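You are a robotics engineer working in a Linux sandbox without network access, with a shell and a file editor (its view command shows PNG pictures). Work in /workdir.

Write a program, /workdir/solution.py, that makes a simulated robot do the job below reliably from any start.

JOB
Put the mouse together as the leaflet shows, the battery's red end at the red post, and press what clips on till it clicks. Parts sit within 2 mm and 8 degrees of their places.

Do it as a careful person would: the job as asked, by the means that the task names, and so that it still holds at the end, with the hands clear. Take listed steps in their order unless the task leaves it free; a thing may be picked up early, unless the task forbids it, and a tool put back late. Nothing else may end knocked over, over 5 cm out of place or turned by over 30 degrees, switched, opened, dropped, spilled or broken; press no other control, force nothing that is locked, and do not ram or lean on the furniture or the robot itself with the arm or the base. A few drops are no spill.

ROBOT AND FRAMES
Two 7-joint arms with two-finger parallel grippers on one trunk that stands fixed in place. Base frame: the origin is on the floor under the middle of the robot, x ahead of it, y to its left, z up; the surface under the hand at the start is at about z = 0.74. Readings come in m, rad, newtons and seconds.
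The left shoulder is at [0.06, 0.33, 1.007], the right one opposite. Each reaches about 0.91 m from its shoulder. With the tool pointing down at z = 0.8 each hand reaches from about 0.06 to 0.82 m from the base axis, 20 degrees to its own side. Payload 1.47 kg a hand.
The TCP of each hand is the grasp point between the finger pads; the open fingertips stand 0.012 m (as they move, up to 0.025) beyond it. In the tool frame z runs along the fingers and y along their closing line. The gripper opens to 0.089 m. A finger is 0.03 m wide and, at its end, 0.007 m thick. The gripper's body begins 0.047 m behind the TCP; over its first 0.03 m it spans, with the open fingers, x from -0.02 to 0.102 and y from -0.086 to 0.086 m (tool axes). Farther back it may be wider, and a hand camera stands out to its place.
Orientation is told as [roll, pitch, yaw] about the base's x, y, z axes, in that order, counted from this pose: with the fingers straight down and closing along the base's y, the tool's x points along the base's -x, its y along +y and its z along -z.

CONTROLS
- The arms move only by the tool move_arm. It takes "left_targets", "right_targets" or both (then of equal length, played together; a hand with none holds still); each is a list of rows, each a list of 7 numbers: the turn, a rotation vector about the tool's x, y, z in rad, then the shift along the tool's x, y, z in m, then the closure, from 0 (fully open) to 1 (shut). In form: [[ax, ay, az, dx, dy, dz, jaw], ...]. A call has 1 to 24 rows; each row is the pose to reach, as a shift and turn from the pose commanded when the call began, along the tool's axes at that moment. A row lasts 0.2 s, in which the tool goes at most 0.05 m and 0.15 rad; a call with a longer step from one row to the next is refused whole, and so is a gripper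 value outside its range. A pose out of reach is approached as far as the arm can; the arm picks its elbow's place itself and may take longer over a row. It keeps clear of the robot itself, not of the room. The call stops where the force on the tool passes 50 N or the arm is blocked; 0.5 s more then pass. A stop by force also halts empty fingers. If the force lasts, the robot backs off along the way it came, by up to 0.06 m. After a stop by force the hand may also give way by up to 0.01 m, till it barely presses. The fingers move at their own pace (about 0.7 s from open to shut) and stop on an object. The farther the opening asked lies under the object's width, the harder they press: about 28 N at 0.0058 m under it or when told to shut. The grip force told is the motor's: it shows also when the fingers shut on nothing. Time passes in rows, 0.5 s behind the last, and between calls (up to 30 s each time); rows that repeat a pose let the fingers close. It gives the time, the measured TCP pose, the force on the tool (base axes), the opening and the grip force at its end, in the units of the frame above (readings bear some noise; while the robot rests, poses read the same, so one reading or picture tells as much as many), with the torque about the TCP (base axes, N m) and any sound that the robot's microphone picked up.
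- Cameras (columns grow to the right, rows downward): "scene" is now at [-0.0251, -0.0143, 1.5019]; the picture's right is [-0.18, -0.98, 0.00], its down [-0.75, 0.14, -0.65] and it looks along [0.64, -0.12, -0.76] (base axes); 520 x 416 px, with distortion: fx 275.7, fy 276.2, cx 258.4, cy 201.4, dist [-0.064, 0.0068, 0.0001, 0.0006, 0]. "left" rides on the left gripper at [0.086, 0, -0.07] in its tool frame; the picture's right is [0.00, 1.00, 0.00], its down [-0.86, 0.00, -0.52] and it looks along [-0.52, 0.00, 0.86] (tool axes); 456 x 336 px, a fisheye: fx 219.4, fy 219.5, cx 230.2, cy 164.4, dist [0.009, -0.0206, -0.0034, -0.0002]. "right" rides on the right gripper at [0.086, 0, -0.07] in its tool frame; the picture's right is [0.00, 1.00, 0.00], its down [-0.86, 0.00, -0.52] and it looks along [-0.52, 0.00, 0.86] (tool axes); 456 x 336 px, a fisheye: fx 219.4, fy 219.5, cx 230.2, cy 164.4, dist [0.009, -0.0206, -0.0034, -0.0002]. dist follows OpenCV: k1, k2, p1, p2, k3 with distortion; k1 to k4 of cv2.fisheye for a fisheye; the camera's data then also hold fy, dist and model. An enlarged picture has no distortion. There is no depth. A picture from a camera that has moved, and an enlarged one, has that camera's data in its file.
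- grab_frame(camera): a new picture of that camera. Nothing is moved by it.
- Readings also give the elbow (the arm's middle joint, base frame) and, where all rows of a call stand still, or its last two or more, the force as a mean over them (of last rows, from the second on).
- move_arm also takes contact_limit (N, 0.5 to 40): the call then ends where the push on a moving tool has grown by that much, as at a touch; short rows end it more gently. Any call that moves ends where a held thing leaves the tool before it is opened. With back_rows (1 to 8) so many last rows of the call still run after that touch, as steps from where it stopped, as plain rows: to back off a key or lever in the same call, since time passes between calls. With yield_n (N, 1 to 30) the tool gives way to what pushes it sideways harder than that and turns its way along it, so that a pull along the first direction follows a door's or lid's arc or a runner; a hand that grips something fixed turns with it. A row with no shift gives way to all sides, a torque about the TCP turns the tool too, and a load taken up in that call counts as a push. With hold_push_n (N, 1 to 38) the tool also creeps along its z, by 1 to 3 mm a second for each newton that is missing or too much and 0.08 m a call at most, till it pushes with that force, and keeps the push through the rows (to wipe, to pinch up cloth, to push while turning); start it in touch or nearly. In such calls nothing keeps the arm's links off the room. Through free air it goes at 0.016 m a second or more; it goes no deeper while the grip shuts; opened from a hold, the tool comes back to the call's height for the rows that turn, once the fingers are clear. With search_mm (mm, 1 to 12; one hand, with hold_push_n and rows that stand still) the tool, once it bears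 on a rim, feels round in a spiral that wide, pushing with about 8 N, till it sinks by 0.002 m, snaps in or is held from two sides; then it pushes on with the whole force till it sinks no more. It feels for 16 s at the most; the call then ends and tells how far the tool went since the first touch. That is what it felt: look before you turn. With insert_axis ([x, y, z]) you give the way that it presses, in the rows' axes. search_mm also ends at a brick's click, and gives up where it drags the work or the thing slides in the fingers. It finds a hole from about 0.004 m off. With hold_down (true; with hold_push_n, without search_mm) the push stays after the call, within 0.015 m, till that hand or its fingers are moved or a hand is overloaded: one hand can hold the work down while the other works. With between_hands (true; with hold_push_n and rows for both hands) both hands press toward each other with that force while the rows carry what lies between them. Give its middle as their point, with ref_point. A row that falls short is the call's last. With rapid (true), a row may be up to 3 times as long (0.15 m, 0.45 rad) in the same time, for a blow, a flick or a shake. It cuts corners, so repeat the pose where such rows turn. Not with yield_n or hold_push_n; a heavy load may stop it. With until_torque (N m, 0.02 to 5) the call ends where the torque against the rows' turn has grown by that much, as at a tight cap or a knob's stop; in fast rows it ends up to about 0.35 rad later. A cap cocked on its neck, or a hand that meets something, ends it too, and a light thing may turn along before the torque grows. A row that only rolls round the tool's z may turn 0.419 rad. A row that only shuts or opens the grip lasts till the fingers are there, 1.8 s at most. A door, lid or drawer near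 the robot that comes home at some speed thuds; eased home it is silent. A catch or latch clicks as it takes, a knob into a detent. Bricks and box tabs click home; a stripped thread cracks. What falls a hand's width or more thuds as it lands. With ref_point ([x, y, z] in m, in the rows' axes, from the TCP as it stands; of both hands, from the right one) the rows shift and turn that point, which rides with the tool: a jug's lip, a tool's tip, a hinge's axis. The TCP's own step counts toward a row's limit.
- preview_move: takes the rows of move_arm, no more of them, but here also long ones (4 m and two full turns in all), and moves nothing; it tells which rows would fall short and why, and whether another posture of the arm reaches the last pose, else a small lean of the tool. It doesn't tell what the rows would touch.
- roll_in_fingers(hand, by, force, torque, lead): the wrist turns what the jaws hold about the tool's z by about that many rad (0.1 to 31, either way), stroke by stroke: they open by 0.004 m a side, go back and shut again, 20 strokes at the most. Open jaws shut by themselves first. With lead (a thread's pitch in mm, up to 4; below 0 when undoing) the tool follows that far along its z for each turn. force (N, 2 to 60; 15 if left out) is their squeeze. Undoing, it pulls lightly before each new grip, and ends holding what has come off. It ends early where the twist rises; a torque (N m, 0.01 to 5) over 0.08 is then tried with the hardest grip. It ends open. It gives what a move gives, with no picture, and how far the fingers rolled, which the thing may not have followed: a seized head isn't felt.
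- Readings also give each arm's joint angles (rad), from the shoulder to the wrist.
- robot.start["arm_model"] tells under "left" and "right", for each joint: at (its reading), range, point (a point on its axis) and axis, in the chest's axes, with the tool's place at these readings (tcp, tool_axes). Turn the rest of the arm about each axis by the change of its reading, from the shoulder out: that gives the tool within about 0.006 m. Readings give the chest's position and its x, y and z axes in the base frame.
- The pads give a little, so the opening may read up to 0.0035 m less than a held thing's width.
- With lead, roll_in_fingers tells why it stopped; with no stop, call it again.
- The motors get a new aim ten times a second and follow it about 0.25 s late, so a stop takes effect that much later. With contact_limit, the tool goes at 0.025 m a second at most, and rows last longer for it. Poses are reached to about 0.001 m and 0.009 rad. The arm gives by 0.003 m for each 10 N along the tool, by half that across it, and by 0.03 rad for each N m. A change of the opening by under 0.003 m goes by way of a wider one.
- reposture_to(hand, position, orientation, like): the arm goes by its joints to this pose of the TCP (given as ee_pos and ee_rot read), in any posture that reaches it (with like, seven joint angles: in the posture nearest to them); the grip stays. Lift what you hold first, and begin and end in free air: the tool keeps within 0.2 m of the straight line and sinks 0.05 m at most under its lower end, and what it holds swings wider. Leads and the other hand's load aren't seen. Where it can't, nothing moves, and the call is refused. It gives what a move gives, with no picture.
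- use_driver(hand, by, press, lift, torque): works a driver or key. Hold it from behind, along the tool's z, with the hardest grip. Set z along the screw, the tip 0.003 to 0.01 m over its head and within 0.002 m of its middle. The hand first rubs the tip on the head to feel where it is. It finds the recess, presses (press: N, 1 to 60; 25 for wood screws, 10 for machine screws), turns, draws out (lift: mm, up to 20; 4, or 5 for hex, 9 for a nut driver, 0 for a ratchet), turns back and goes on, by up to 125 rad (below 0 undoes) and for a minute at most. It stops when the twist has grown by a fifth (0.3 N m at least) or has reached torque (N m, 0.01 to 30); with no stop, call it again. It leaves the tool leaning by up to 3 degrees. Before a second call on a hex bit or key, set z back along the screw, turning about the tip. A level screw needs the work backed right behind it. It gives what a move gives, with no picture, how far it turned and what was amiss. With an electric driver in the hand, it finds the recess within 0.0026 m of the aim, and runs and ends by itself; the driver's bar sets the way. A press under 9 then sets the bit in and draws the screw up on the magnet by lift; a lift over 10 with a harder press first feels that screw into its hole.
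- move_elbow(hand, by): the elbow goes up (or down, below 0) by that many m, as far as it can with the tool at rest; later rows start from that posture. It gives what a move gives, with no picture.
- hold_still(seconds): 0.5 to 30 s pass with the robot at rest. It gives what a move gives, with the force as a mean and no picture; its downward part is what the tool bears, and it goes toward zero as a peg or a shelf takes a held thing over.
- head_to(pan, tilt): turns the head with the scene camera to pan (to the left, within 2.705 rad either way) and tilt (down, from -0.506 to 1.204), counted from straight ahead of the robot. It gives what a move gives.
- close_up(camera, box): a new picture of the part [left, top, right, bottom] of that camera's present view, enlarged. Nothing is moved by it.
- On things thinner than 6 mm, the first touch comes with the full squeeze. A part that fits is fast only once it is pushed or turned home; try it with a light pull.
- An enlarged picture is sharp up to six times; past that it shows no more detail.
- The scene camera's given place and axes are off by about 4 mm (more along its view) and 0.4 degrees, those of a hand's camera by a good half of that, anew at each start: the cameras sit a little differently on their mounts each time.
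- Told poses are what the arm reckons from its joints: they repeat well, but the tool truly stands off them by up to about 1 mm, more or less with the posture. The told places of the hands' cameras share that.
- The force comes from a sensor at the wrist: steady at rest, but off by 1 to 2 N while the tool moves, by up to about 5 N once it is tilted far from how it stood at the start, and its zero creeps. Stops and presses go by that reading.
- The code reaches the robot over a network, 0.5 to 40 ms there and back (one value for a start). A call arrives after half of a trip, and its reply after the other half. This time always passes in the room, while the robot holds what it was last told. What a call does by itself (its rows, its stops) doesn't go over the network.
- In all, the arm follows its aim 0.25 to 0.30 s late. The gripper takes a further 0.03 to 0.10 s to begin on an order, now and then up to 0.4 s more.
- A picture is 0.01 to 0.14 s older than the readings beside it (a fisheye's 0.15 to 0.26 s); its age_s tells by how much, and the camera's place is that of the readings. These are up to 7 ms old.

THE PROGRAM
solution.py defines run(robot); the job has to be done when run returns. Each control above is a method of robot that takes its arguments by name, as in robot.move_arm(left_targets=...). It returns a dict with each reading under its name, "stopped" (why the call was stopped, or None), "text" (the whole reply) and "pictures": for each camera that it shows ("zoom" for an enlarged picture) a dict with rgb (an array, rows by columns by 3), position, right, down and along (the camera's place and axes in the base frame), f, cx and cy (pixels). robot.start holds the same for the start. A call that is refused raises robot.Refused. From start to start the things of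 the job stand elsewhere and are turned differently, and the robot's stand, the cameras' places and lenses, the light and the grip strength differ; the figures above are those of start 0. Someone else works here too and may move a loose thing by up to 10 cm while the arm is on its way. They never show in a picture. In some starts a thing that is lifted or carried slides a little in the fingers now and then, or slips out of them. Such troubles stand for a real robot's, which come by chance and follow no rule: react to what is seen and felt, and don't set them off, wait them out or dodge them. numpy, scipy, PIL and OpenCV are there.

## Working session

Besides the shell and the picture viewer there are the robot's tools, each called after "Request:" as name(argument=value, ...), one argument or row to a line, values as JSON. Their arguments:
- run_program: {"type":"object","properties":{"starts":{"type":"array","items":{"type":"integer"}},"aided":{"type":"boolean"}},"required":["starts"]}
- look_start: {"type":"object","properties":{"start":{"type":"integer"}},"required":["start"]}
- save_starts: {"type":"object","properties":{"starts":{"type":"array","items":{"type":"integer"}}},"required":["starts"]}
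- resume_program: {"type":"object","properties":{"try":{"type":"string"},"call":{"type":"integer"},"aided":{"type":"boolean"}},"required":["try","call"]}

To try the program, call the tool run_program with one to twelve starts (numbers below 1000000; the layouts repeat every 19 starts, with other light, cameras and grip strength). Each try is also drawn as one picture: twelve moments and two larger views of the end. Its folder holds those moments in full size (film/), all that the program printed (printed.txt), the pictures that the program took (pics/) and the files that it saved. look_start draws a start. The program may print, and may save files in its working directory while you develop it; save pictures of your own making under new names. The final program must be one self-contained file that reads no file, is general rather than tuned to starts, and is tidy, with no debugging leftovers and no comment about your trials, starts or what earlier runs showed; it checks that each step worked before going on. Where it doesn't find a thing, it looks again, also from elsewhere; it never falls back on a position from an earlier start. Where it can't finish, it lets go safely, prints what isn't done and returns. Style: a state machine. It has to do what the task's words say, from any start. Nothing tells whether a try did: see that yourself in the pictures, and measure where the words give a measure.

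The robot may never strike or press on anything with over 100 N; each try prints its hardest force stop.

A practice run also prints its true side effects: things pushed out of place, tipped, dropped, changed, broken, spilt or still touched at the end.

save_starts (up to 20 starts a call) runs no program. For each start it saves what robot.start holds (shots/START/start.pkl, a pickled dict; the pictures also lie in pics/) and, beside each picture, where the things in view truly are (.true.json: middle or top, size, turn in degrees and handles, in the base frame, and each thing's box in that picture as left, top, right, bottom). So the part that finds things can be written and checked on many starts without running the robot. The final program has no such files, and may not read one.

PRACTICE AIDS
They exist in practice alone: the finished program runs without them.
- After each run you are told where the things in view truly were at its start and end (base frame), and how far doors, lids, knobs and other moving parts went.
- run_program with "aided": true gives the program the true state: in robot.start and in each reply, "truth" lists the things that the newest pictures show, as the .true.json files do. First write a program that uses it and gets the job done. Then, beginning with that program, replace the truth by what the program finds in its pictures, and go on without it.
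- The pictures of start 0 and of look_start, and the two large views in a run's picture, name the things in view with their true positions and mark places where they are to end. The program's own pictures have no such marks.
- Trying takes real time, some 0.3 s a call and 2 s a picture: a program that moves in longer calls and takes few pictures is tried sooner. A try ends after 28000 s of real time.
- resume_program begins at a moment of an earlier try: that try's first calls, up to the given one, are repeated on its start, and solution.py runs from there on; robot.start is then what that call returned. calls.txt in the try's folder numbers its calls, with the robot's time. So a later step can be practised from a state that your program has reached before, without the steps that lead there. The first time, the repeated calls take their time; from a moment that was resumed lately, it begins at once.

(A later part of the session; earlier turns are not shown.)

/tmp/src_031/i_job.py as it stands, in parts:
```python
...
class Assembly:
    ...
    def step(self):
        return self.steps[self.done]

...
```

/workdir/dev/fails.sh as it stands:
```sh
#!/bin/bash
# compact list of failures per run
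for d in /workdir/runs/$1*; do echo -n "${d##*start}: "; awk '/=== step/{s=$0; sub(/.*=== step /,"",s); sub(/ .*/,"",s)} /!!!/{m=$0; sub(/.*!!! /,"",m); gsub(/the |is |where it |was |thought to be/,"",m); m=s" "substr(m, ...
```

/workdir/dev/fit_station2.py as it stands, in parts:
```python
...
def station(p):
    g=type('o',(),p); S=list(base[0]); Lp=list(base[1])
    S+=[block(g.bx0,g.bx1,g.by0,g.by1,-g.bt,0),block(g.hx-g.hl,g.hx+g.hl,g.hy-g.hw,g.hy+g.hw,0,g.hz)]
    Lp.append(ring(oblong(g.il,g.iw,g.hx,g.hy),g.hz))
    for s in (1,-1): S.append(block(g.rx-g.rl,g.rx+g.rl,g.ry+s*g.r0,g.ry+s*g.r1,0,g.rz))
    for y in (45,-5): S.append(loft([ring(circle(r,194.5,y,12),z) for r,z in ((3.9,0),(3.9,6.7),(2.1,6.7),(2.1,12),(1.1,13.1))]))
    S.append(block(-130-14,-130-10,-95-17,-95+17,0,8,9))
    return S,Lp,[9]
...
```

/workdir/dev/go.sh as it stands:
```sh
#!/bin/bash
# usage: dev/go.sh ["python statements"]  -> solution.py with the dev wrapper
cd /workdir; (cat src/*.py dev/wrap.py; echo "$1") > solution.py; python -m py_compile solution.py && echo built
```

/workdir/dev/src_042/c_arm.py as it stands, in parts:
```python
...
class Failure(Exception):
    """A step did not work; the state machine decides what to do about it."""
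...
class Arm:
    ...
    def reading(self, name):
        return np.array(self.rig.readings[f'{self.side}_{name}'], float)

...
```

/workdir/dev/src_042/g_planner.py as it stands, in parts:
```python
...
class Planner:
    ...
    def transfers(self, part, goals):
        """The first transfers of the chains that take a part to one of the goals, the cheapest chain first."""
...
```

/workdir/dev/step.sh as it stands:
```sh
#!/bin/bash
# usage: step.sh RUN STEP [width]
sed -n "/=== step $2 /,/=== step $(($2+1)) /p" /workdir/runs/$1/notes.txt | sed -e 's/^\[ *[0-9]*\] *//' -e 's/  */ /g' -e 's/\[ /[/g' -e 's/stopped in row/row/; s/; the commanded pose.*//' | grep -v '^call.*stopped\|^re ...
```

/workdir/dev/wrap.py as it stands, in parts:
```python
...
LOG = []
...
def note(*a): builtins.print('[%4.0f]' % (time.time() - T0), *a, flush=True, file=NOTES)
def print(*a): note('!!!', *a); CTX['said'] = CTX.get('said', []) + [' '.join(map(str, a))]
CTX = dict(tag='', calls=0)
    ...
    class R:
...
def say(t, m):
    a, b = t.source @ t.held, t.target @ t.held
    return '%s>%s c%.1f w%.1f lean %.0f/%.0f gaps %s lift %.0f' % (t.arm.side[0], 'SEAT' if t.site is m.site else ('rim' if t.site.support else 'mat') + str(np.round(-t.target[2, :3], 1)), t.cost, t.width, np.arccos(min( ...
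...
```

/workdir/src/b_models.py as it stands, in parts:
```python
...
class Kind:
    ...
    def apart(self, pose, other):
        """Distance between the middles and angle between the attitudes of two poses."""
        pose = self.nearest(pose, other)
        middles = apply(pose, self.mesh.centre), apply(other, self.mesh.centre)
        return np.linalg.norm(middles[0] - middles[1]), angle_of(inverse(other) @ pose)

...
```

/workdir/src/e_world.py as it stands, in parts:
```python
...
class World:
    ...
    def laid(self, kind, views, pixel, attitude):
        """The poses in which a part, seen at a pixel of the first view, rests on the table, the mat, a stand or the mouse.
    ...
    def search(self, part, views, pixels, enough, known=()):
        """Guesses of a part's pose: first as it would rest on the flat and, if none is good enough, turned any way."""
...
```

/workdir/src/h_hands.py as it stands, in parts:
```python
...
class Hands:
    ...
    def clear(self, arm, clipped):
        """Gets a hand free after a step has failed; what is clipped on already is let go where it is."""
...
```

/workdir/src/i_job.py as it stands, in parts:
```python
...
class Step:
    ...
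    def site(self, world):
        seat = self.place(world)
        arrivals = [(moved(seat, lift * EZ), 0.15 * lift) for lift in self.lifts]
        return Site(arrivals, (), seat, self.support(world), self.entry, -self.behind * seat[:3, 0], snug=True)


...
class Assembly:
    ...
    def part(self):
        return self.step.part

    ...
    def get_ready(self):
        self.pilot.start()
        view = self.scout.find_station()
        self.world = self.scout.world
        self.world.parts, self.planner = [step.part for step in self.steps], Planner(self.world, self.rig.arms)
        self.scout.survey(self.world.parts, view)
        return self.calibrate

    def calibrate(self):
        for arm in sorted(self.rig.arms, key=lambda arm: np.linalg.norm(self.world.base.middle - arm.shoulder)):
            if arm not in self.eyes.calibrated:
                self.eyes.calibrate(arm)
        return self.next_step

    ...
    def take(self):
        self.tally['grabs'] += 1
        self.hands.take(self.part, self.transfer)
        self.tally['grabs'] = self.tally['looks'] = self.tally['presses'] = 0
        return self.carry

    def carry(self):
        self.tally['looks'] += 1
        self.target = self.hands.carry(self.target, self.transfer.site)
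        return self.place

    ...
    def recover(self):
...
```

Request:
run_program(
  starts=[131,132,133,134,135,136,137,142],
  aided=true,
)

```text
start 131: the program ran to its end; ended at 2714 s after 1755 calls; force stops 0; side effects: none; picture: runs/045_start131/film.png
truly, at the start (base frame, m): blue receiver middle [0.537, 0.078, 0.759], turned -105.0 degrees; brass weight middle [0.64, 0.272, 0.759], turned -173.0 degrees; brass weight middle [0.507, 0.126, 0.759], turned 119.0 degrees; yellow lens middle [0.734, -0.018, 0.758], turned 174.0 degrees; mouse circuit board middle [0.572, 0.132, 0.767], turned -90.0 degrees; mouse battery middle [0.754, 0.254, 0.758], turned -50.0 degrees; white speed button middle [0.769, -0.285, 0.763], turned 27.0 degrees; pink button cover middle [0.623, -0.263, 0.761], turned 170.0 degrees; grey button cover middle [0.526, -0.053, 0.761], turned 96.0 degrees; pink palm shell middle [0.666, -0.124, 0.768], turned -105.0 degrees; green project board middle [0.637, 0.002, 0.753], turned -90.0 degrees; black mouse base middle [0.667, 0.002, 0.761], turned -90.0 degrees; blue t-shirt middle [0.569, 0.464, 0.773], its own corners (two of the hem, then the upper outer ends) [[0.689, 0.427, 0.746], [0.576, 0.526, 0.746], [0.557, 0.5, 0.745], [0.613, 0.389, 0.745]], the middle of its top edge [0.505, 0.488, 0.749], 20% lying open; cream basket middle [0.582, 0.47, 0.77], turned -90.0 degrees; green t-shirt middle [0.57, -0.472, 0.773], its own corners (two of the hem, then the upper outer ends) [[0.689, -0.509, 0.746], [0.577, -0.41, 0.746], [0.557, -0.436, 0.745], [0.613, -0.547, 0.745]], the middle of its top edge [0.505, -0.448, 0.749], 20% lying open
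truly, at the end (base frame, m): blue receiver middle [0.681, 0.031, 0.763], turned -89.0 degrees; brass weight middle [0.684, 0.007, 0.763], turned -168.0 degrees; brass weight middle [0.65, 0.007, 0.763], turned 107.0 degrees; yellow lens middle [0.667, -0.015, 0.762], turned 91.0 degrees; mouse circuit board middle [0.667, -0.027, 0.768], turned -90.0 degrees; grey scroll wheel middle [0.668, -0.037, 0.773], turned -90.0 degrees; mouse battery middle [0.667, 0.023, 0.762], turned -89.0 degrees; red microswitch middle [0.654, -0.031, 0.766], turned 90.0 degrees; white speed button middle [0.667, -0.015, 0.774], turned 89.0 degrees; pink button cover middle [0.686, -0.031, 0.771], turned -90.0 degrees; grey button cover middle [0.649, -0.031, 0.771], turned -89.0 degrees; pink palm shell middle [0.667, 0.028, 0.772], turned -90.0 degrees; blue t-shirt middle [0.569, 0.464, 0.773], its own corners (two of the hem, then the upper outer ends) [[0.689, 0.427, 0.746], [0.576, 0.526, 0.746], [0.557, 0.5, 0.745], [0.613, 0.389, 0.745]], the middle of its top edge [0.505, 0.488, 0.749], 20% lying open; green t-shirt middle [0.57, -0.472, 0.773], its own corners (two of the hem, then the upper outer ends) [[0.689, -0.509, 0.746], [0.577, -0.41, 0.746], [0.557, -0.436, 0.745], [0.613, -0.547, 0.745]], the middle of its top edge [0.505, -0.448, 0.749], 20% lying open; cream basket middle [0.582, 0.47, 0.77], turned -90.0 degrees; yellow basket middle [0.582, -0.466, 0.77], turned -90.0 degrees
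21 The mouse is put together.

start 132: the program ran to its end; ended at 1766 s after 1219 calls; force stops 0; side effects: none; picture: runs/045_start132/film.png
truly, at the start (base frame, m): blue receiver middle [0.562, -0.094, 0.759], turned -86.0 degrees; brass weight middle [0.659, -0.133, 0.759], turned 107.0 degrees; brass weight middle [0.76, -0.097, 0.759], turned -53.0 degrees; yellow lens middle [0.67, -0.205, 0.758], turned -33.0 degrees; mouse circuit board middle [0.572, 0.082, 0.767], turned -90.0 degrees; grey scroll wheel middle [0.732, -0.173, 0.764], turned -90.0 degrees; mouse battery middle [0.667, 0.201, 0.758], turned -54.0 degrees; red microswitch middle [0.724, 0.247, 0.756], turned -19.0 degrees; red microswitch middle [0.667, 0.102, 0.756], turned 162.0 degrees; white speed button middle [0.803, 0.036, 0.747], turned 92.0 degrees; pink button cover middle [0.695, 0.047, 0.761], turned -46.0 degrees; grey button cover middle [0.546, -0.254, 0.761], turned 129.0 degrees; pink palm shell middle [0.491, -0.151, 0.764], turned -68.0 degrees; green t-shirt middle [0.57, -0.522, 0.773], its own corners (two of the hem, then the upper outer ends) [[0.689, -0.559, 0.746], [0.577, -0.46, 0.746], [0.557, -0.486, 0.745], [0.613, -0.597, 0.745]], the middle of its top edge [0.505, -0.498, 0.749], 20% lying open; blue t-shirt middle [0.569, 0.414, 0.773], its own corners (two of the hem, then the upper outer ends) [[0.689, 0.377, 0.746], [0.576, 0.476, 0.746], [0.557, 0.45, 0.745], [0.613, 0.339, 0.745]], the middle of its top edge [0.505, 0.438, 0.749], 20% lying open; yellow basket middle [0.582, -0.516, 0.77], turned -90.0 degrees
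truly, at the end (base frame, m): blue receiver middle [0.682, -0.019, 0.763], turned 90.0 degrees; brass weight middle [0.684, -0.043, 0.763], turned 114.0 degrees; brass weight middle [0.65, -0.043, 0.763], turned -85.0 degrees; yellow lens middle [0.668, -0.065, 0.762], turned -90.0 degrees; mouse circuit board middle [0.668, -0.077, 0.768], turned -90.0 degrees; grey scroll wheel middle [0.668, -0.087, 0.773], turned -90.0 degrees; mouse battery middle [0.668, -0.027, 0.762], turned -90.0 degrees; red microswitch middle [0.655, -0.081, 0.766], turned -90.0 degrees; white speed button middle [0.668, -0.065, 0.774], turned 91.0 degrees; pink button cover middle [0.686, -0.081, 0.771], turned -90.0 degrees; grey button cover middle [0.649, -0.081, 0.771], turned -90.0 degrees; pink palm shell middle [0.667, -0.022, 0.772], turned -90.0 degrees; blue t-shirt middle [0.569, 0.414, 0.773], its own corners (two of the hem, then the upper outer ends) [[0.689, 0.377, 0.746], [0.576, 0.476, 0.746], [0.557, 0.45, 0.745], [0.613, 0.339, 0.745]], the middle of its top edge [0.505, 0.438, 0.749], 20% lying open; cream basket middle [0.582, 0.42, 0.77], turned -90.0 degrees; green t-shirt middle [0.57, -0.522, 0.773], its own corners (two of the hem, then the upper outer ends) [[0.689, -0.559, 0.746], [0.577, -0.46, 0.746], [0.557, -0.486, 0.745], [0.613, -0.597, 0.745]], the middle of its top edge [0.505, -0.498, 0.749], 20% lying open; yellow basket middle [0.582, -0.516, 0.77], turned -90.0 degrees
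6 The mouse is put together.

start 133: the program ran to its end; ended at 1547 s after 1054 calls; force stops 0; side effects: none; picture: runs/045_start133/film.png
truly, at the start (base frame, m): blue receiver middle [0.618, 0.169, 0.759], turned -79.0 degrees; brass weight middle [0.776, 0.12, 0.759], turned 107.0 degrees; brass weight middle [0.683, 0.186, 0.759], turned 17.0 degrees; yellow lens middle [0.464, -0.149, 0.747], turned -3.0 degrees; mouse circuit board middle [0.572, 0.032, 0.767], turned -90.0 degrees; grey scroll wheel middle [0.732, -0.223, 0.764], turned -90.0 degrees; mouse battery middle [0.735, 0.197, 0.758], turned -128.0 degrees; white speed button middle [0.677, -0.262, 0.763], turned 165.0 degrees; pink button cover middle [0.553, -0.232, 0.761], turned 109.0 degrees; grey button cover middle [0.583, -0.065, 0.761], turned 161.0 degrees; pink palm shell middle [0.565, -0.339, 0.768], turned -156.0 degrees; blue t-shirt middle [0.569, 0.364, 0.773], its own corners (two of the hem, then the upper outer ends) [[0.689, 0.327, 0.746], [0.576, 0.426, 0.746], [0.557, 0.4, 0.745], [0.613, 0.289, 0.745]], the middle of its top edge [0.505, 0.388, 0.749], 20% lying open; green project board middle [0.637, -0.098, 0.753], turned -90.0 degrees; black mouse base middle [0.667, -0.098, 0.761], turned -90.0 degrees; cream basket middle [0.582, 0.37, 0.77], turned -90.0 degrees; green t-shirt middle [0.57, -0.572, 0.773], its own corners (two of the hem, then the upper outer ends) [[0.689, -0.609, 0.746], [0.577, -0.51, 0.746], [0.557, -0.536, 0.745], [0.613, -0.647, 0.745]], the middle of its top edge [0.505, -0.548, 0.749], 20% lying open
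truly, at the end (base frame, m): blue receiver middle [0.681, -0.069, 0.763], turned -90.0 degrees; brass weight middle [0.684, -0.093, 0.763], turned -29.0 degrees; yellow lens middle [0.667, -0.115, 0.762], turned 90.0 degrees; mouse circuit board middle [0.667, -0.127, 0.768], turned -90.0 degrees; grey scroll wheel middle [0.667, -0.137, 0.773], turned -90.0 degrees; mouse battery middle [0.667, -0.077, 0.762], turned -91.0 degrees; red microswitch middle [0.654, -0.131, 0.766], turned -91.0 degrees; white speed button middle [0.667, -0.115, 0.774], turned -90.0 degrees; pink button cover middle [0.685, -0.131, 0.771], turned -91.0 degrees; grey button cover middle [0.649, -0.131, 0.771], turned -90.0 degrees; pink palm shell middle [0.667, -0.072, 0.772], turned -90.0 degrees; blue t-shirt middle [0.569, 0.364, 0.773], its own corners (two of the hem, then the upper outer ends) [[0.689, 0.327, 0.746], [0.576, 0.426, 0.746], [0.557, 0.4, 0.745], [0.613, 0.289, 0.745]], the middle of its top edge [0.505, 0.388, 0.749], 20% lying open; cream basket middle [0.582, 0.37, 0.77], turned -90.0 degrees; green t-shirt middle [0.57, -0.572, 0.773], its own corners (two of the hem, then the upper outer ends) [[0.689, -0.609, 0.746], [0.577, -0.51, 0.746], [0.557, -0.536, 0.745], [0.613, -0.647, 0.745]], the middle of its top edge [0.505, -0.548, 0.749], 20% lying open; yellow basket middle [0.582, -0.566, 0.77], turned -90.0 degrees
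2 The mouse is put together.

start 134: the program ran to its end; ended at 1698 s after 1168 calls; force stops 0; side effects: none; picture: runs/045_start134/film.png
truly, at the start (base frame, m): yellow lens middle [0.464, -0.215, 0.747], turned 52.0 degrees; mouse circuit board middle [0.572, 0.032, 0.767], turned -90.0 degrees; mouse battery middle [0.703, 0.048, 0.758], turned 94.0 degrees; white speed button middle [0.772, -0.176, 0.763], turned 142.0 degrees; pink button cover middle [0.546, -0.143, 0.761], turned -23.0 degrees; grey button cover middle [0.481, -0.088, 0.753], turned 86.0 degrees; pink palm shell middle [0.564, -0.214, 0.768], turned 113.0 degrees; green project board middle [0.637, -0.098, 0.753], turned -90.0 degrees; black mouse base middle [0.667, -0.098, 0.761], turned -90.0 degrees
truly, at the end (base frame, m): yellow lens middle [0.667, -0.114, 0.762], turned 90.0 degrees; mouse circuit board middle [0.667, -0.126, 0.768], turned -91.0 degrees; grey scroll wheel middle [0.667, -0.136, 0.773], turned 89.0 degrees; mouse battery middle [0.667, -0.076, 0.762], turned -90.0 degrees; red microswitch middle [0.654, -0.13, 0.766], turned -91.0 degrees; white speed button middle [0.667, -0.114, 0.774], turned -91.0 degrees; pink button cover middle [0.685, -0.13, 0.771], turned -90.0 degrees; grey button cover middle [0.648, -0.13, 0.771], turned -91.0 degrees; pink palm shell middle [0.667, -0.071, 0.772], turned -91.0 degrees; blue t-shirt middle [0.569, 0.364, 0.773], its own corners (two of the hem, then the upper outer ends) [[0.689, 0.327, 0.746], [0.576, 0.426, 0.746], [0.557, 0.4, 0.745], [0.613, 0.289, 0.745]], the middle of its top edge [0.505, 0.388, 0.749], 20% lying open; cream basket middle [0.582, 0.37, 0.77], turned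 -90.0 degrees; green t-shirt middle [0.57, -0.572, 0.773], its own corners (two of the hem, then the upper outer ends) [[0.689, -0.609, 0.746], [0.577, -0.51, 0.746], [0.557, -0.536, 0.745], [0.613, -0.647, 0.745]], the middle of its top edge [0.505, -0.548, 0.749], 20% lying open; yellow basket middle [0.582, -0.566, 0.77], turned -90.0 degrees
7 The mouse is put together.

start 135: the program ran to its end; ended at 2194 s after 1559 calls; force stops 0; side effects: none; picture: runs/045_start135/film.png
truly, at the start (base frame, m): blue receiver middle [0.635, -0.209, 0.759], turned 41.0 degrees; brass weight middle [0.48, -0.034, 0.746], turned -89.0 degrees; brass weight middle [0.515, 0.014, 0.759], turned 176.0 degrees; yellow lens middle [0.621, 0.15, 0.758], turned -93.0 degrees; mouse circuit board middle [0.572, 0.032, 0.767], turned -90.0 degrees; mouse battery middle [0.775, 0.189, 0.758], turned 35.0 degrees; white speed button middle [0.718, 0.054, 0.763], turned 156.0 degrees; pink button cover middle [0.756, -0.13, 0.761], turned 127.0 degrees; grey button cover middle [0.622, -0.254, 0.761], turned 16.0 degrees; pink palm shell middle [0.745, -0.323, 0.768], turned -132.0 degrees; blue t-shirt middle [0.569, 0.364, 0.773], its own corners (two of the hem, then the upper outer ends) [[0.689, 0.327, 0.746], [0.576, 0.426, 0.746], [0.557, 0.4, 0.745], [0.613, 0.289, 0.745]], the middle of its top edge [0.505, 0.388, 0.749], 20% lying open; cream basket middle [0.582, 0.37, 0.77], turned -90.0 degrees; green project board middle [0.637, -0.098, 0.753], turned -90.0 degrees; black mouse base middle [0.667, -0.098, 0.761], turned -90.0 degrees
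truly, at the end (base frame, m): blue receiver middle [0.682, -0.069, 0.763], turned 89.0 degrees; brass weight middle [0.65, -0.092, 0.763], turned 164.0 degrees; brass weight middle [0.684, -0.093, 0.763], turned 140.0 degrees; yellow lens middle [0.667, -0.115, 0.762], turned 89.0 degrees; mouse circuit board middle [0.667, -0.126, 0.768], turned -91.0 degrees; grey scroll wheel middle [0.667, -0.136, 0.773], turned -91.0 degrees; mouse battery middle [0.668, -0.076, 0.762], turned -92.0 degrees; red microswitch middle [0.654, -0.13, 0.766], turned -92.0 degrees; white speed button middle [0.667, -0.114, 0.774], turned 88.0 degrees; pink button cover middle [0.685, -0.131, 0.771], turned -92.0 degrees; grey button cover middle [0.648, -0.13, 0.771], turned -91.0 degrees; pink palm shell middle [0.668, -0.072, 0.772], turned -92.0 degrees; blue t-shirt middle [0.569, 0.364, 0.773], its own corners (two of the hem, then the upper outer ends) [[0.689, 0.327, 0.746], [0.576, 0.426, 0.746], [0.557, 0.4, 0.745], [0.613, 0.289, 0.745]], the middle of its top edge [0.505, 0.388, 0.749], 20% lying open; cream basket middle [0.582, 0.37, 0.77], turned -90.0 degrees; green t-shirt middle [0.57, -0.572, 0.773], its own corners (two of the hem, then the upper outer ends) [[0.689, -0.609, 0.746], [0.577, -0.51, 0.746], [0.557, -0.536, 0.745], [0.613, -0.647, 0.745]], the middle of its top edge [0.505, -0.548, 0.749], 20% lying open; yellow basket middle [0.582, -0.566, 0.77], turned -90.0 degrees
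13 The mouse is put together.

start 136: the program ran to its end; ended at 2063 s after 1358 calls; force stops 0; side effects: none; picture: runs/045_start136/film.png
truly, at the start (base frame, m): brass weight middle [0.562, 0.175, 0.759], turned -164.0 degrees; mouse circuit board middle [0.572, 0.132, 0.767], turned -90.0 degrees; mouse battery middle [0.664, 0.104, 0.758], turned 147.0 degrees; white speed button middle [0.471, 0.133, 0.747], turned -91.0 degrees; pink button cover middle [0.553, -0.078, 0.761], turned 43.0 degrees; grey button cover middle [0.773, 0.078, 0.76], turned -37.0 degrees; pink palm shell middle [0.76, -0.249, 0.768], turned -8.0 degrees; green project board middle [0.637, 0.002, 0.753], turned -90.0 degrees; blue t-shirt middle [0.569, 0.464, 0.773], its own corners (two of the hem, then the upper outer ends) [[0.689, 0.427, 0.746], [0.576, 0.526, 0.746], [0.557, 0.5, 0.745], [0.613, 0.389, 0.745]], the middle of its top edge [0.505, 0.488, 0.749], 20% lying open; black mouse base middle [0.667, 0.002, 0.761], turned -90.0 degrees; green t-shirt middle [0.57, -0.472, 0.773], its own corners (two of the hem, then the upper outer ends) [[0.689, -0.509, 0.746], [0.577, -0.41, 0.746], [0.557, -0.436, 0.745], [0.613, -0.547, 0.745]], the middle of its top edge [0.505, -0.448, 0.749], 20% lying open
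truly, at the end (base frame, m): brass weight middle [0.65, 0.007, 0.763], turned -134.0 degrees; mouse circuit board middle [0.668, -0.027, 0.768], turned -90.0 degrees; grey scroll wheel middle [0.668, -0.037, 0.773], turned -90.0 degrees; mouse battery middle [0.667, 0.024, 0.762], turned -91.0 degrees; red microswitch middle [0.655, -0.031, 0.766], turned 90.0 degrees; white speed button middle [0.668, -0.015, 0.774], turned 90.0 degrees; pink button cover middle [0.686, -0.031, 0.771], turned -90.0 degrees; grey button cover middle [0.649, -0.031, 0.771], turned -89.0 degrees; pink palm shell middle [0.667, 0.028, 0.772], turned -90.0 degrees; blue t-shirt middle [0.569, 0.464, 0.773], its own corners (two of the hem, then the upper outer ends) [[0.689, 0.427, 0.746], [0.576, 0.526, 0.746], [0.557, 0.5, 0.745], [0.613, 0.389, 0.745]], the middle of its top edge [0.505, 0.488, 0.749], 20% lying open; green t-shirt middle [0.57, -0.472, 0.773], its own corners (two of the hem, then the upper outer ends) [[0.689, -0.509, 0.746], [0.577, -0.41, 0.746], [0.557, -0.436, 0.745], [0.613, -0.547, 0.745]], the middle of its top edge [0.505, -0.448, 0.749], 20% lying open; yellow basket middle [0.582, -0.466, 0.77], turned -90.0 degrees; cream basket middle [0.582, 0.47, 0.77], turned -90.0 degrees
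7 The mouse is put together.

start 137: the program ran to its end; ended at 2313 s after 1533 calls; force stops 0; side effects: none; picture: runs/045_start137/film.png
truly, at the start (base frame, m): blue receiver middle [0.53, 0.078, 0.748], turned -168.0 degrees; brass weight middle [0.765, 0.145, 0.759], turned -151.0 degrees; brass weight middle [0.651, 0.103, 0.759], turned -30.0 degrees; yellow lens middle [0.679, 0.217, 0.758], turned 37.0 degrees; mouse circuit board middle [0.622, 0.182, 0.767], turned -90.0 degrees; mouse battery middle [0.74, 0.327, 0.758], turned -9.0 degrees; red microswitch middle [0.652, 0.294, 0.756], turned 94.0 degrees; white speed button middle [0.588, -0.024, 0.763], turned -23.0 degrees; pink button cover middle [0.666, -0.211, 0.761], turned 57.0 degrees; grey button cover middle [0.722, -0.036, 0.761], turned 54.0 degrees; pink palm shell middle [0.518, 0.188, 0.764], turned 133.0 degrees; green project board middle [0.687, 0.052, 0.753], turned -90.0 degrees; black mouse base middle [0.717, 0.052, 0.761], turned -90.0 degrees; green t-shirt middle [0.62, -0.422, 0.773], its own corners (two of the hem, then the upper outer ends) [[0.739, -0.459, 0.746], [0.627, -0.36, 0.746], [0.607, -0.386, 0.745], [0.663, -0.497, 0.745]], the middle of its top edge [0.555, -0.398, 0.749], 20% lying open; blue t-shirt middle [0.619, 0.514, 0.773], its own corners (two of the hem, then the upper outer ends) [[0.739, 0.477, 0.746], [0.626, 0.576, 0.746], [0.607, 0.55, 0.745], [0.663, 0.439, 0.745]], the middle of its top edge [0.555, 0.538, 0.749], 20% lying open; yellow basket middle [0.632, -0.416, 0.77], turned -90.0 degrees
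truly, at the end (base frame, m): blue receiver middle [0.731, 0.081, 0.763], turned -89.0 degrees; brass weight middle [0.7, 0.056, 0.763], turned -147.0 degrees; brass weight middle [0.734, 0.057, 0.763], turned 108.0 degrees; yellow lens middle [0.718, 0.035, 0.762], turned 91.0 degrees; mouse circuit board middle [0.718, 0.023, 0.768], turned -89.0 degrees; grey scroll wheel middle [0.718, 0.013, 0.773], turned -89.0 degrees; mouse battery middle [0.717, 0.073, 0.762], turned -89.0 degrees; red microswitch middle [0.705, 0.018, 0.766], turned 91.0 degrees; white speed button middle [0.718, 0.035, 0.774], turned -89.0 degrees; pink button cover middle [0.737, 0.019, 0.771], turned -88.0 degrees; grey button cover middle [0.699, 0.019, 0.771], turned -90.0 degrees; pink palm shell middle [0.717, 0.078, 0.772], turned -88.0 degrees; green t-shirt middle [0.62, -0.422, 0.773], its own corners (two of the hem, then the upper outer ends) [[0.739, -0.459, 0.746], [0.627, -0.36, 0.746], [0.607, -0.386, 0.745], [0.663, -0.497, 0.745]], the middle of its top edge [0.555, -0.398, 0.749], 20% lying open; blue t-shirt middle [0.619, 0.514, 0.773], its own corners (two of the hem, then the upper outer ends) [[0.739, 0.477, 0.746], [0.626, 0.576, 0.746], [0.607, 0.55, 0.745], [0.663, 0.439, 0.745]], the middle of its top edge [0.555, 0.538, 0.749], 20% lying open; yellow basket middle [0.632, -0.416, 0.77], turned -90.0 degrees; cream basket middle [0.632, 0.52, 0.77], turned -90.0 degrees
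13 The mouse is put together.

start 142: the program ran to its end; ended at 1953 s after 1287 calls; force stops 0; side effects: none; picture: runs/045_start142/film.png
truly, at the start (base frame, m): brass weight middle [0.475, 0.048, 0.748], turned -77.0 degrees; yellow lens middle [0.547, -0.205, 0.758], turned -176.0 degrees; mouse circuit board middle [0.572, 0.082, 0.767], turned -90.0 degrees; mouse battery middle [0.707, 0.265, 0.754], turned -118.0 degrees; white speed button middle [0.735, -0.331, 0.763], turned 157.0 degrees; pink button cover middle [0.473, -0.105, 0.756], turned -171.0 degrees; grey button cover middle [0.489, -0.262, 0.756], turned 57.0 degrees; pink palm shell middle [0.58, -0.103, 0.768], turned 84.0 degrees
truly, at the end (base frame, m): yellow lens middle [0.666, -0.065, 0.762], turned -91.0 degrees; mouse circuit board middle [0.667, -0.077, 0.768], turned -90.0 degrees; grey scroll wheel middle [0.667, -0.087, 0.773], turned -90.0 degrees; mouse battery middle [0.666, -0.026, 0.762], turned -90.0 degrees; red microswitch middle [0.654, -0.081, 0.766], turned 89.0 degrees; white speed button middle [0.667, -0.065, 0.774], turned -91.0 degrees; pink button cover middle [0.685, -0.081, 0.771], turned -89.0 degrees; grey button cover middle [0.648, -0.081, 0.771], turned -91.0 degrees; pink palm shell middle [0.667, -0.022, 0.772], turned -90.0 degrees; blue t-shirt middle [0.569, 0.414, 0.773], its own corners (two of the hem, then the upper outer ends) [[0.689, 0.377, 0.746], [0.576, 0.476, 0.746], [0.557, 0.45, 0.745], [0.613, 0.339, 0.745]], the middle of its top edge [0.505, 0.438, 0.749], 20% lying open; cream basket middle [0.582, 0.42, 0.77], turned -90.0 degrees; green t-shirt middle [0.57, -0.522, 0.773], its own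 corners (two of the hem, then the upper outer ends) [[0.689, -0.559, 0.746], [0.577, -0.46, 0.746], [0.557, -0.486, 0.745], [0.613, -0.597, 0.745]], the middle of its top edge [0.505, -0.498, 0.749], 20% lying open; yellow basket middle [0.582, -0.516, 0.77], turned -90.0 degrees
5 The mouse is put together.
```

```bash
cd /workdir
dev/fails.sh 045 34; grep -h "=== step 13" runs/045*/notes.txt | cut -c1-60; grep -c BUG runs/045*/notes.txt | tr '\n' ' '
```

```text
131: [3 take: weight not seen] [3 locate: weight not ] [3 carry: injected drop] [4 take: left arm: arm fell short] [6 carry: left arm: stopped in row 4 ] [6 locate: microswitch not ] [6 carry: injected drop] [7 carry: injected drop] [7 locate: microswitch not ] [10 take: right arm: stopped in row 2 ]x4 [10 carry: injected drop] [10 take: left arm: stopped in row 2 (] [10 carry: left arm: stopped in row 4 ] [11 carry: right arm: stopped in row 7] [11 carry: injected drop] [11 carry: left arm: stopped in row 3 ] [12 carry: injected drop] 
132: [0 carry: injected drop] [4 carry: injected drop] [9 carry: injected drop] [10 carry: injected drop] [12 carry: injected drop] 
133: [11 carry: injected drop] 
134: [0 carry: injected drop] [0 locate: receiver not ] [7 carry: injected drop] [7 locate: microswitch not ] [8 carry: injected drop] [8 locate: scroll wheel not ] 
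135: [0 carry: injected drop] [1 carry: injected drop] [1 locate: battery not ] [3 carry: right arm: stopped in row 5] [3 locate: weight not ] [3 take: right arm: stopped in row 2 ] [4 take: lens not seen] [4 locate: lens not ] [5 carry: injected drop] [6 carry: injected drop] [6 locate: microswitch not ] [11 carry: right arm: stopped in row 3] 
136: [0 carry: injected drop] [3 carry: injected drop] [10 carry: injected drop] [11 carry: right arm: stopped in row 5] [11 carry: right arm: stopped in row 7] [12 carry: injected drop] 
137: [0 carry: left arm: stopped in row 4 ] [1 carry: injected drop] [2 carry: injected drop] [4 carry: injected drop] [6 carry: injected drop] [6 locate: microswitch not ] [10 carry: injected drop] [10 take: left arm: stopped in row 2 (] [10 carry: left arm: stopped in row 6 ] [10 carry: right arm: stopped in row 6] [11 carry: injected drop] [12 carry: left arm: stopped in row 6 ] 
142: [5 carry: injected drop] [9 carry: injected drop] [10 carry: injected drop] [11 carry: injected drop] 
[2701] === step 13  call 1749 MB 361
[1570] === step 13  call 1213 MB 306
[1438] === step 13  call 1050 MB 330
[1503] === step 13  call 1163 MB 379
[1940] === step 13  call 1553 MB 383
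[1882] === step 13  call 1352 MB 309
[2054] === step 13  call 1531 MB 348
[1910] === step 13  call 1285 MB 296
runs/045_start131/notes.txt:0 runs/045_start132/notes.txt:0 runs/045_start133/notes.txt:0 runs/045_start134/notes.txt:0 runs/045_start135/notes.txt:0 runs/045_start136/notes.txt:0 runs/045_start137/notes.txt:0 runs/045_start142/notes.txt:0 
```

```bash
cd /workdir && dev/step.sh 045_start131 10 125 | grep -v "sight\|free \|touch\|truth" ; echo; dev/step.sh 045_start131 4 125 | grep -v "sight\|truth" | head -8; dev/go.sh "CTX.update(drop=0.45, span=(0.86,1), most=1, seed=2)"
```

```text
=== step 10 pink cover call 1070 MB 361
located pink cover {2: 3.3} [282.9 -14.96 -12.55] e[81.1 -4. -99.6] gap 0.00
plan r>rim[-0.1 -0.4 -0.9] c20.5 w50.5 lean 1/54 gaps [3.0, 1.4] lift 0
!!! take: right arm: row 2 (right hand): the held thing left the tool
located pink cover {2: 3.2} [283.27 -16.84 -12.55] e[81.1 -4. -100.4] gap 0.00
plan r>rim[-0.1 -0.4 -0.9] c20.5 w50.5 lean 1/54 gaps [3.0, 1.4] lift 0
!!! take: right arm: row 2 (right hand): the held thing left the tool
located pink cover {2: 3.2} [284.24 -19. -12.55] e[81.1 -4. -101.4] gap 0.00
plan r>rim[-0.1 -0.4 -0.9] c22.0 w50.5 lean 51/7 gaps [3.0, 0.7] lift 2
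!!! take: right arm: row 2 (right hand): the held thing left the tool
located pink cover {2: 2.8} [285.23 -22.4 -12.55] e[81.1 -4. -103.1] gap 0.00
shove right [-0. -14. 0.] z [0. -0. -1.] y [0. 1. -0.]
located pink cover {2: 3.1} [284.09 -34.45 -12.55] e[81.1 -4. -99.2] gap 0.00
plan r>rim[-0.1 -0.4 -0.9] c20.5 w50.5 lean 1/54 gaps [3.0, 1.4] lift 0
!!! take: right arm: row 2 (right hand): the held thing left the tool
located pink cover {2: 3.1} [285.21 -35.92 -12.55] e[81.1 -4. -100.2] gap 0.00
plan r>rim[-0.1 -0.4 -0.9] c22.0 w50.5 lean 51/7 gaps [3.0, 0.7] lift 2
located pink cover {2: 3.2} [-30.96 -183.99 -11.58] e[23.7 -7.2 88.1] gap 0.00
plan l>SEAT c9.4 w53.3 lean 45/20 gaps [2.0, 1.0] lift 6
DROP at [-9.96 -63.36 49.19] e[0.4 5.6 26.5]
!!! carry: injected drop
located pink cover {2: 2.6} [-10.58 -75.35 -12.55] e[81.1 -4. 38.4] gap 0.00
plan l>rim[-0.1 -0.4 -0.9] c20.7 w50.5 lean 1/54 gaps [2.0, 1.4] lift 0
!!! take: left arm: row 2 (left hand): the held thing left the tool
located pink cover {2: 3.4} [-10.2 -73.33 -12.55] e[81.1 -4. 37.2] gap 0.00
plan l>rim[-0.1 -0.4 -0.9] c22.2 w50.5 lean 51/7 gaps [3.0, 0.7] lift 2
!!! carry: left arm: row 4 (left hand): the held thing left the tool
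located pink cover {2: 3.4} [-35.07 -180.86 -11.68] e[24.1 -7.2 78.8] gap 0.00
plan l>SEAT c9.8 w53.2 lean 45/20 gaps [2.0, 1.0] lift 5
inspected {2: 3.4} [-0.11 -0.01 1.47] [-0.36 0.03 -0.82]
call 1398 heard 'snap'
inspected {2: 3.3} [-0.35 0. 0.48] [-0.35 -0.04 -0.64]
=== step 11 grey cover call 1412 MB 361

=== step 4 lens call 474 MB 315
located lens {2: 6.6} [20.02 67.14 0. ] e[-0. -0. 84.] gap 0.00
plan l>SEAT c9.0 w9.9 lean 10/10 gaps [3.0, 1.0] lift 0
!!! take: left arm: the arm fell short
located lens {2: 6.4} [20.23 67.04 0. ] e[0. -0. 84.] gap 0.00
plan l>SEAT c9.0 w9.9 lean 20/20 gaps [3.0, 0.7] lift 0
free 517 miss [0.19 0.02 0.05] F [-0.3 0.7 0.6] 4.0 floor 6.2
free 529 miss [-0.35 0.21 0.65] F [-0.2 0.4 1.7] 4.0 floor 9.5 finger -0.1 base [20.9 -9. 9. ] box0
built
```

```bash
cd /workdir && python - <<'E'
import glob,re,collections
C=collections.Counter()
for f in sorted(glob.glob('runs/04[0135]*/notes.txt')+glob.glob('runs/039*/notes.txt')):
    L=open(f).read().split('\n'); step=None; seq=[]
    for i,l in enumerate(L):
        m=re.search(r'=== step (\d+)',l)
        if m: step=int(m[1]); seq.append('|') if step in (10,11) else 0
        m=re.search(r'plan (\w)>(\w+).* w([\d.]+) lean (\d+)/(\d+)',l)
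        if m and step in (10,11):
            out='ok'
            for x in L[i+1:]:
                if '!!!' in x: out='inj' if 'injected' in x else x.split('!!! ')[1].split(':')[0]; break
                if 'located' in x or 'inspected' in x: break
            key=(m[2],m[3],'lean%d'%(int(m[4])//25*25))
            if f[5:8] in('043','045'): C[key,out]+=1
            if m[3]=='50.5': seq.append(('L' if int(m[4])<20 else 'T')+out[0])
    print(f[5:-10],' '.join(seq))
for k in sorted(C): print(k,C[k])
E
```

```text
039_start44 
040_start44 
041_start53 
043_start112 | Lo
043_start113 | Lo | Lo
043_start114 
043_start115 
043_start116 | Li Lt Lc Li Lt Lc Lt Lc To | Lt Lo Lo Lo
043_start117 | Lt Lc Ti | To To
043_start118 
043_start119 
043_start120 | Li Lo Li To | Li To Lo
043_start121 
043_start122 
043_start123 |
045_start131 | Lt Lt Tt Lt To Lt Tc | Lc Lo Lc
045_start132 | Li To | Lo
045_start133 | Lo | Lo To
045_start134 | Lo |
045_start135 | Lo | Lc To
045_start136 | Li To | To Tc Tc To
045_start137 | Li Lt Lc Lc Lo | Ti
045_start142 | Li Lo |
(('SEAT', '53.2', 'lean0'), 'inj') 2
(('SEAT', '53.2', 'lean0'), 'ok') 5
(('SEAT', '53.2', 'lean25'), 'inj') 3
(('SEAT', '53.2', 'lean25'), 'ok') 7
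(('SEAT', '53.3', 'lean25'), 'inj') 2
(('SEAT', '53.3', 'lean25'), 'ok') 12
(('SEAT', '57.7', 'lean50'), 'take') 1
(('mat', '38.0', 'lean0'), 'ok') 2
(('mat', '49.4', 'lean0'), 'ok') 1
(('mat', '49.4', 'lean25'), 'inj') 1
(('mat', '49.4', 'lean25'), 'ok') 1
(('mat', '50.5', 'lean0'), 'carry') 2
(('mat', '50.5', 'lean0'), 'inj') 4
(('mat', '50.5', 'lean0'), 'ok') 2
(('mat', '50.5', 'lean0'), 'take') 1
(('mat', '50.5', 'lean25'), 'ok') 2
(('mat', '53.3', 'lean0'), 'ok') 2
(('mat', '53.3', 'lean25'), 'ok') 1
(('mat', '57.7', 'lean0'), 'ok') 1
(('mat', '7.2', 'lean50'), 'ok') 1
(('rim', '49.4', 'lean50'), 'ok') 1
(('rim', '50.5', 'lean0'), 'carry') 7
(('rim', '50.5', 'lean0'), 'inj') 6
(('rim', '50.5', 'lean0'), 'ok') 15
(('rim', '50.5', 'lean0'), 'take') 9
(('rim', '50.5', 'lean50'), 'carry') 3
(('rim', '50.5', 'lean50'), 'inj') 1
(('rim', '50.5', 'lean50'), 'ok') 9
(('rim', '50.5', 'lean50'), 'take') 1
```

```bash
cd /workdir && cat > dev/x_squeeze.py <<'E'
def experiment(m):
    m.get_ready(); m.calibrate(); R = np.random.default_rng(int(1e4 * abs(m.world.station[0, 3])) % 9999); t0 = time.time(); cache = {}; n = 0; order = []
    CTX['tag'] = 'x'
    while time.time() - t0 < 2100:
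        k = 10 + n // 6 % 2; n += 1; m.step = m.steps[k]; part = m.part; stage = None; LOG.clear()
        if not order: order = [(q, g) for q in (1.4, 2.0, 2.6) for g in (0, 1)]; R.shuffle(order)
        try:
            state = m.locate
            while state != m.plan: state = state()
            if k not in cache or max(np.array(part.kind.apart(part.pose, cache[k][0])) / (12, .2)) > 1:
                T = [t for t in m.planner.transfers(part, [m.step.site(m.world)]) if abs(t.width - 50.5) < .1]
                cache[k] = part.pose, [[t for t in T if (-(t.source @ t.held)[2, 2] < .9) == g][:1] for g in (0, 1)]
            q, g = order.pop()
            if not cache[k][1][g]: g = 1 - g
            if not cache[k][1][g]: note('no pinch'); n += 5 - (n - 1) % 6; cache['none'] = cache.get('none', 0) + 1; assert cache['none'] < 12; continue
            t = cache[k][1][g][0]._replace(source=part.pose); part.kind.squeeze = q; stage = 'take'
            m.hands.take(part, t); o, f = t.arm.opening, float(t.arm.reading('finger_force')); stage = 'carry'
            m.hands.carry(t.target, t.site); stage = 'ok'; raise Failure('open %.1f force %.1f' % (o, f))
        except Failure as f:
            if stage: note('TRIAL', k, q, g, stage, str(f)[:60], say(t, m))
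            try: m.recover()
            except Failure as f: note('recover failed', f); m.recover()
CTX['do'] = experiment
E
dev/go.sh "$(cat dev/x_squeeze.py)"
```

```text
built
```

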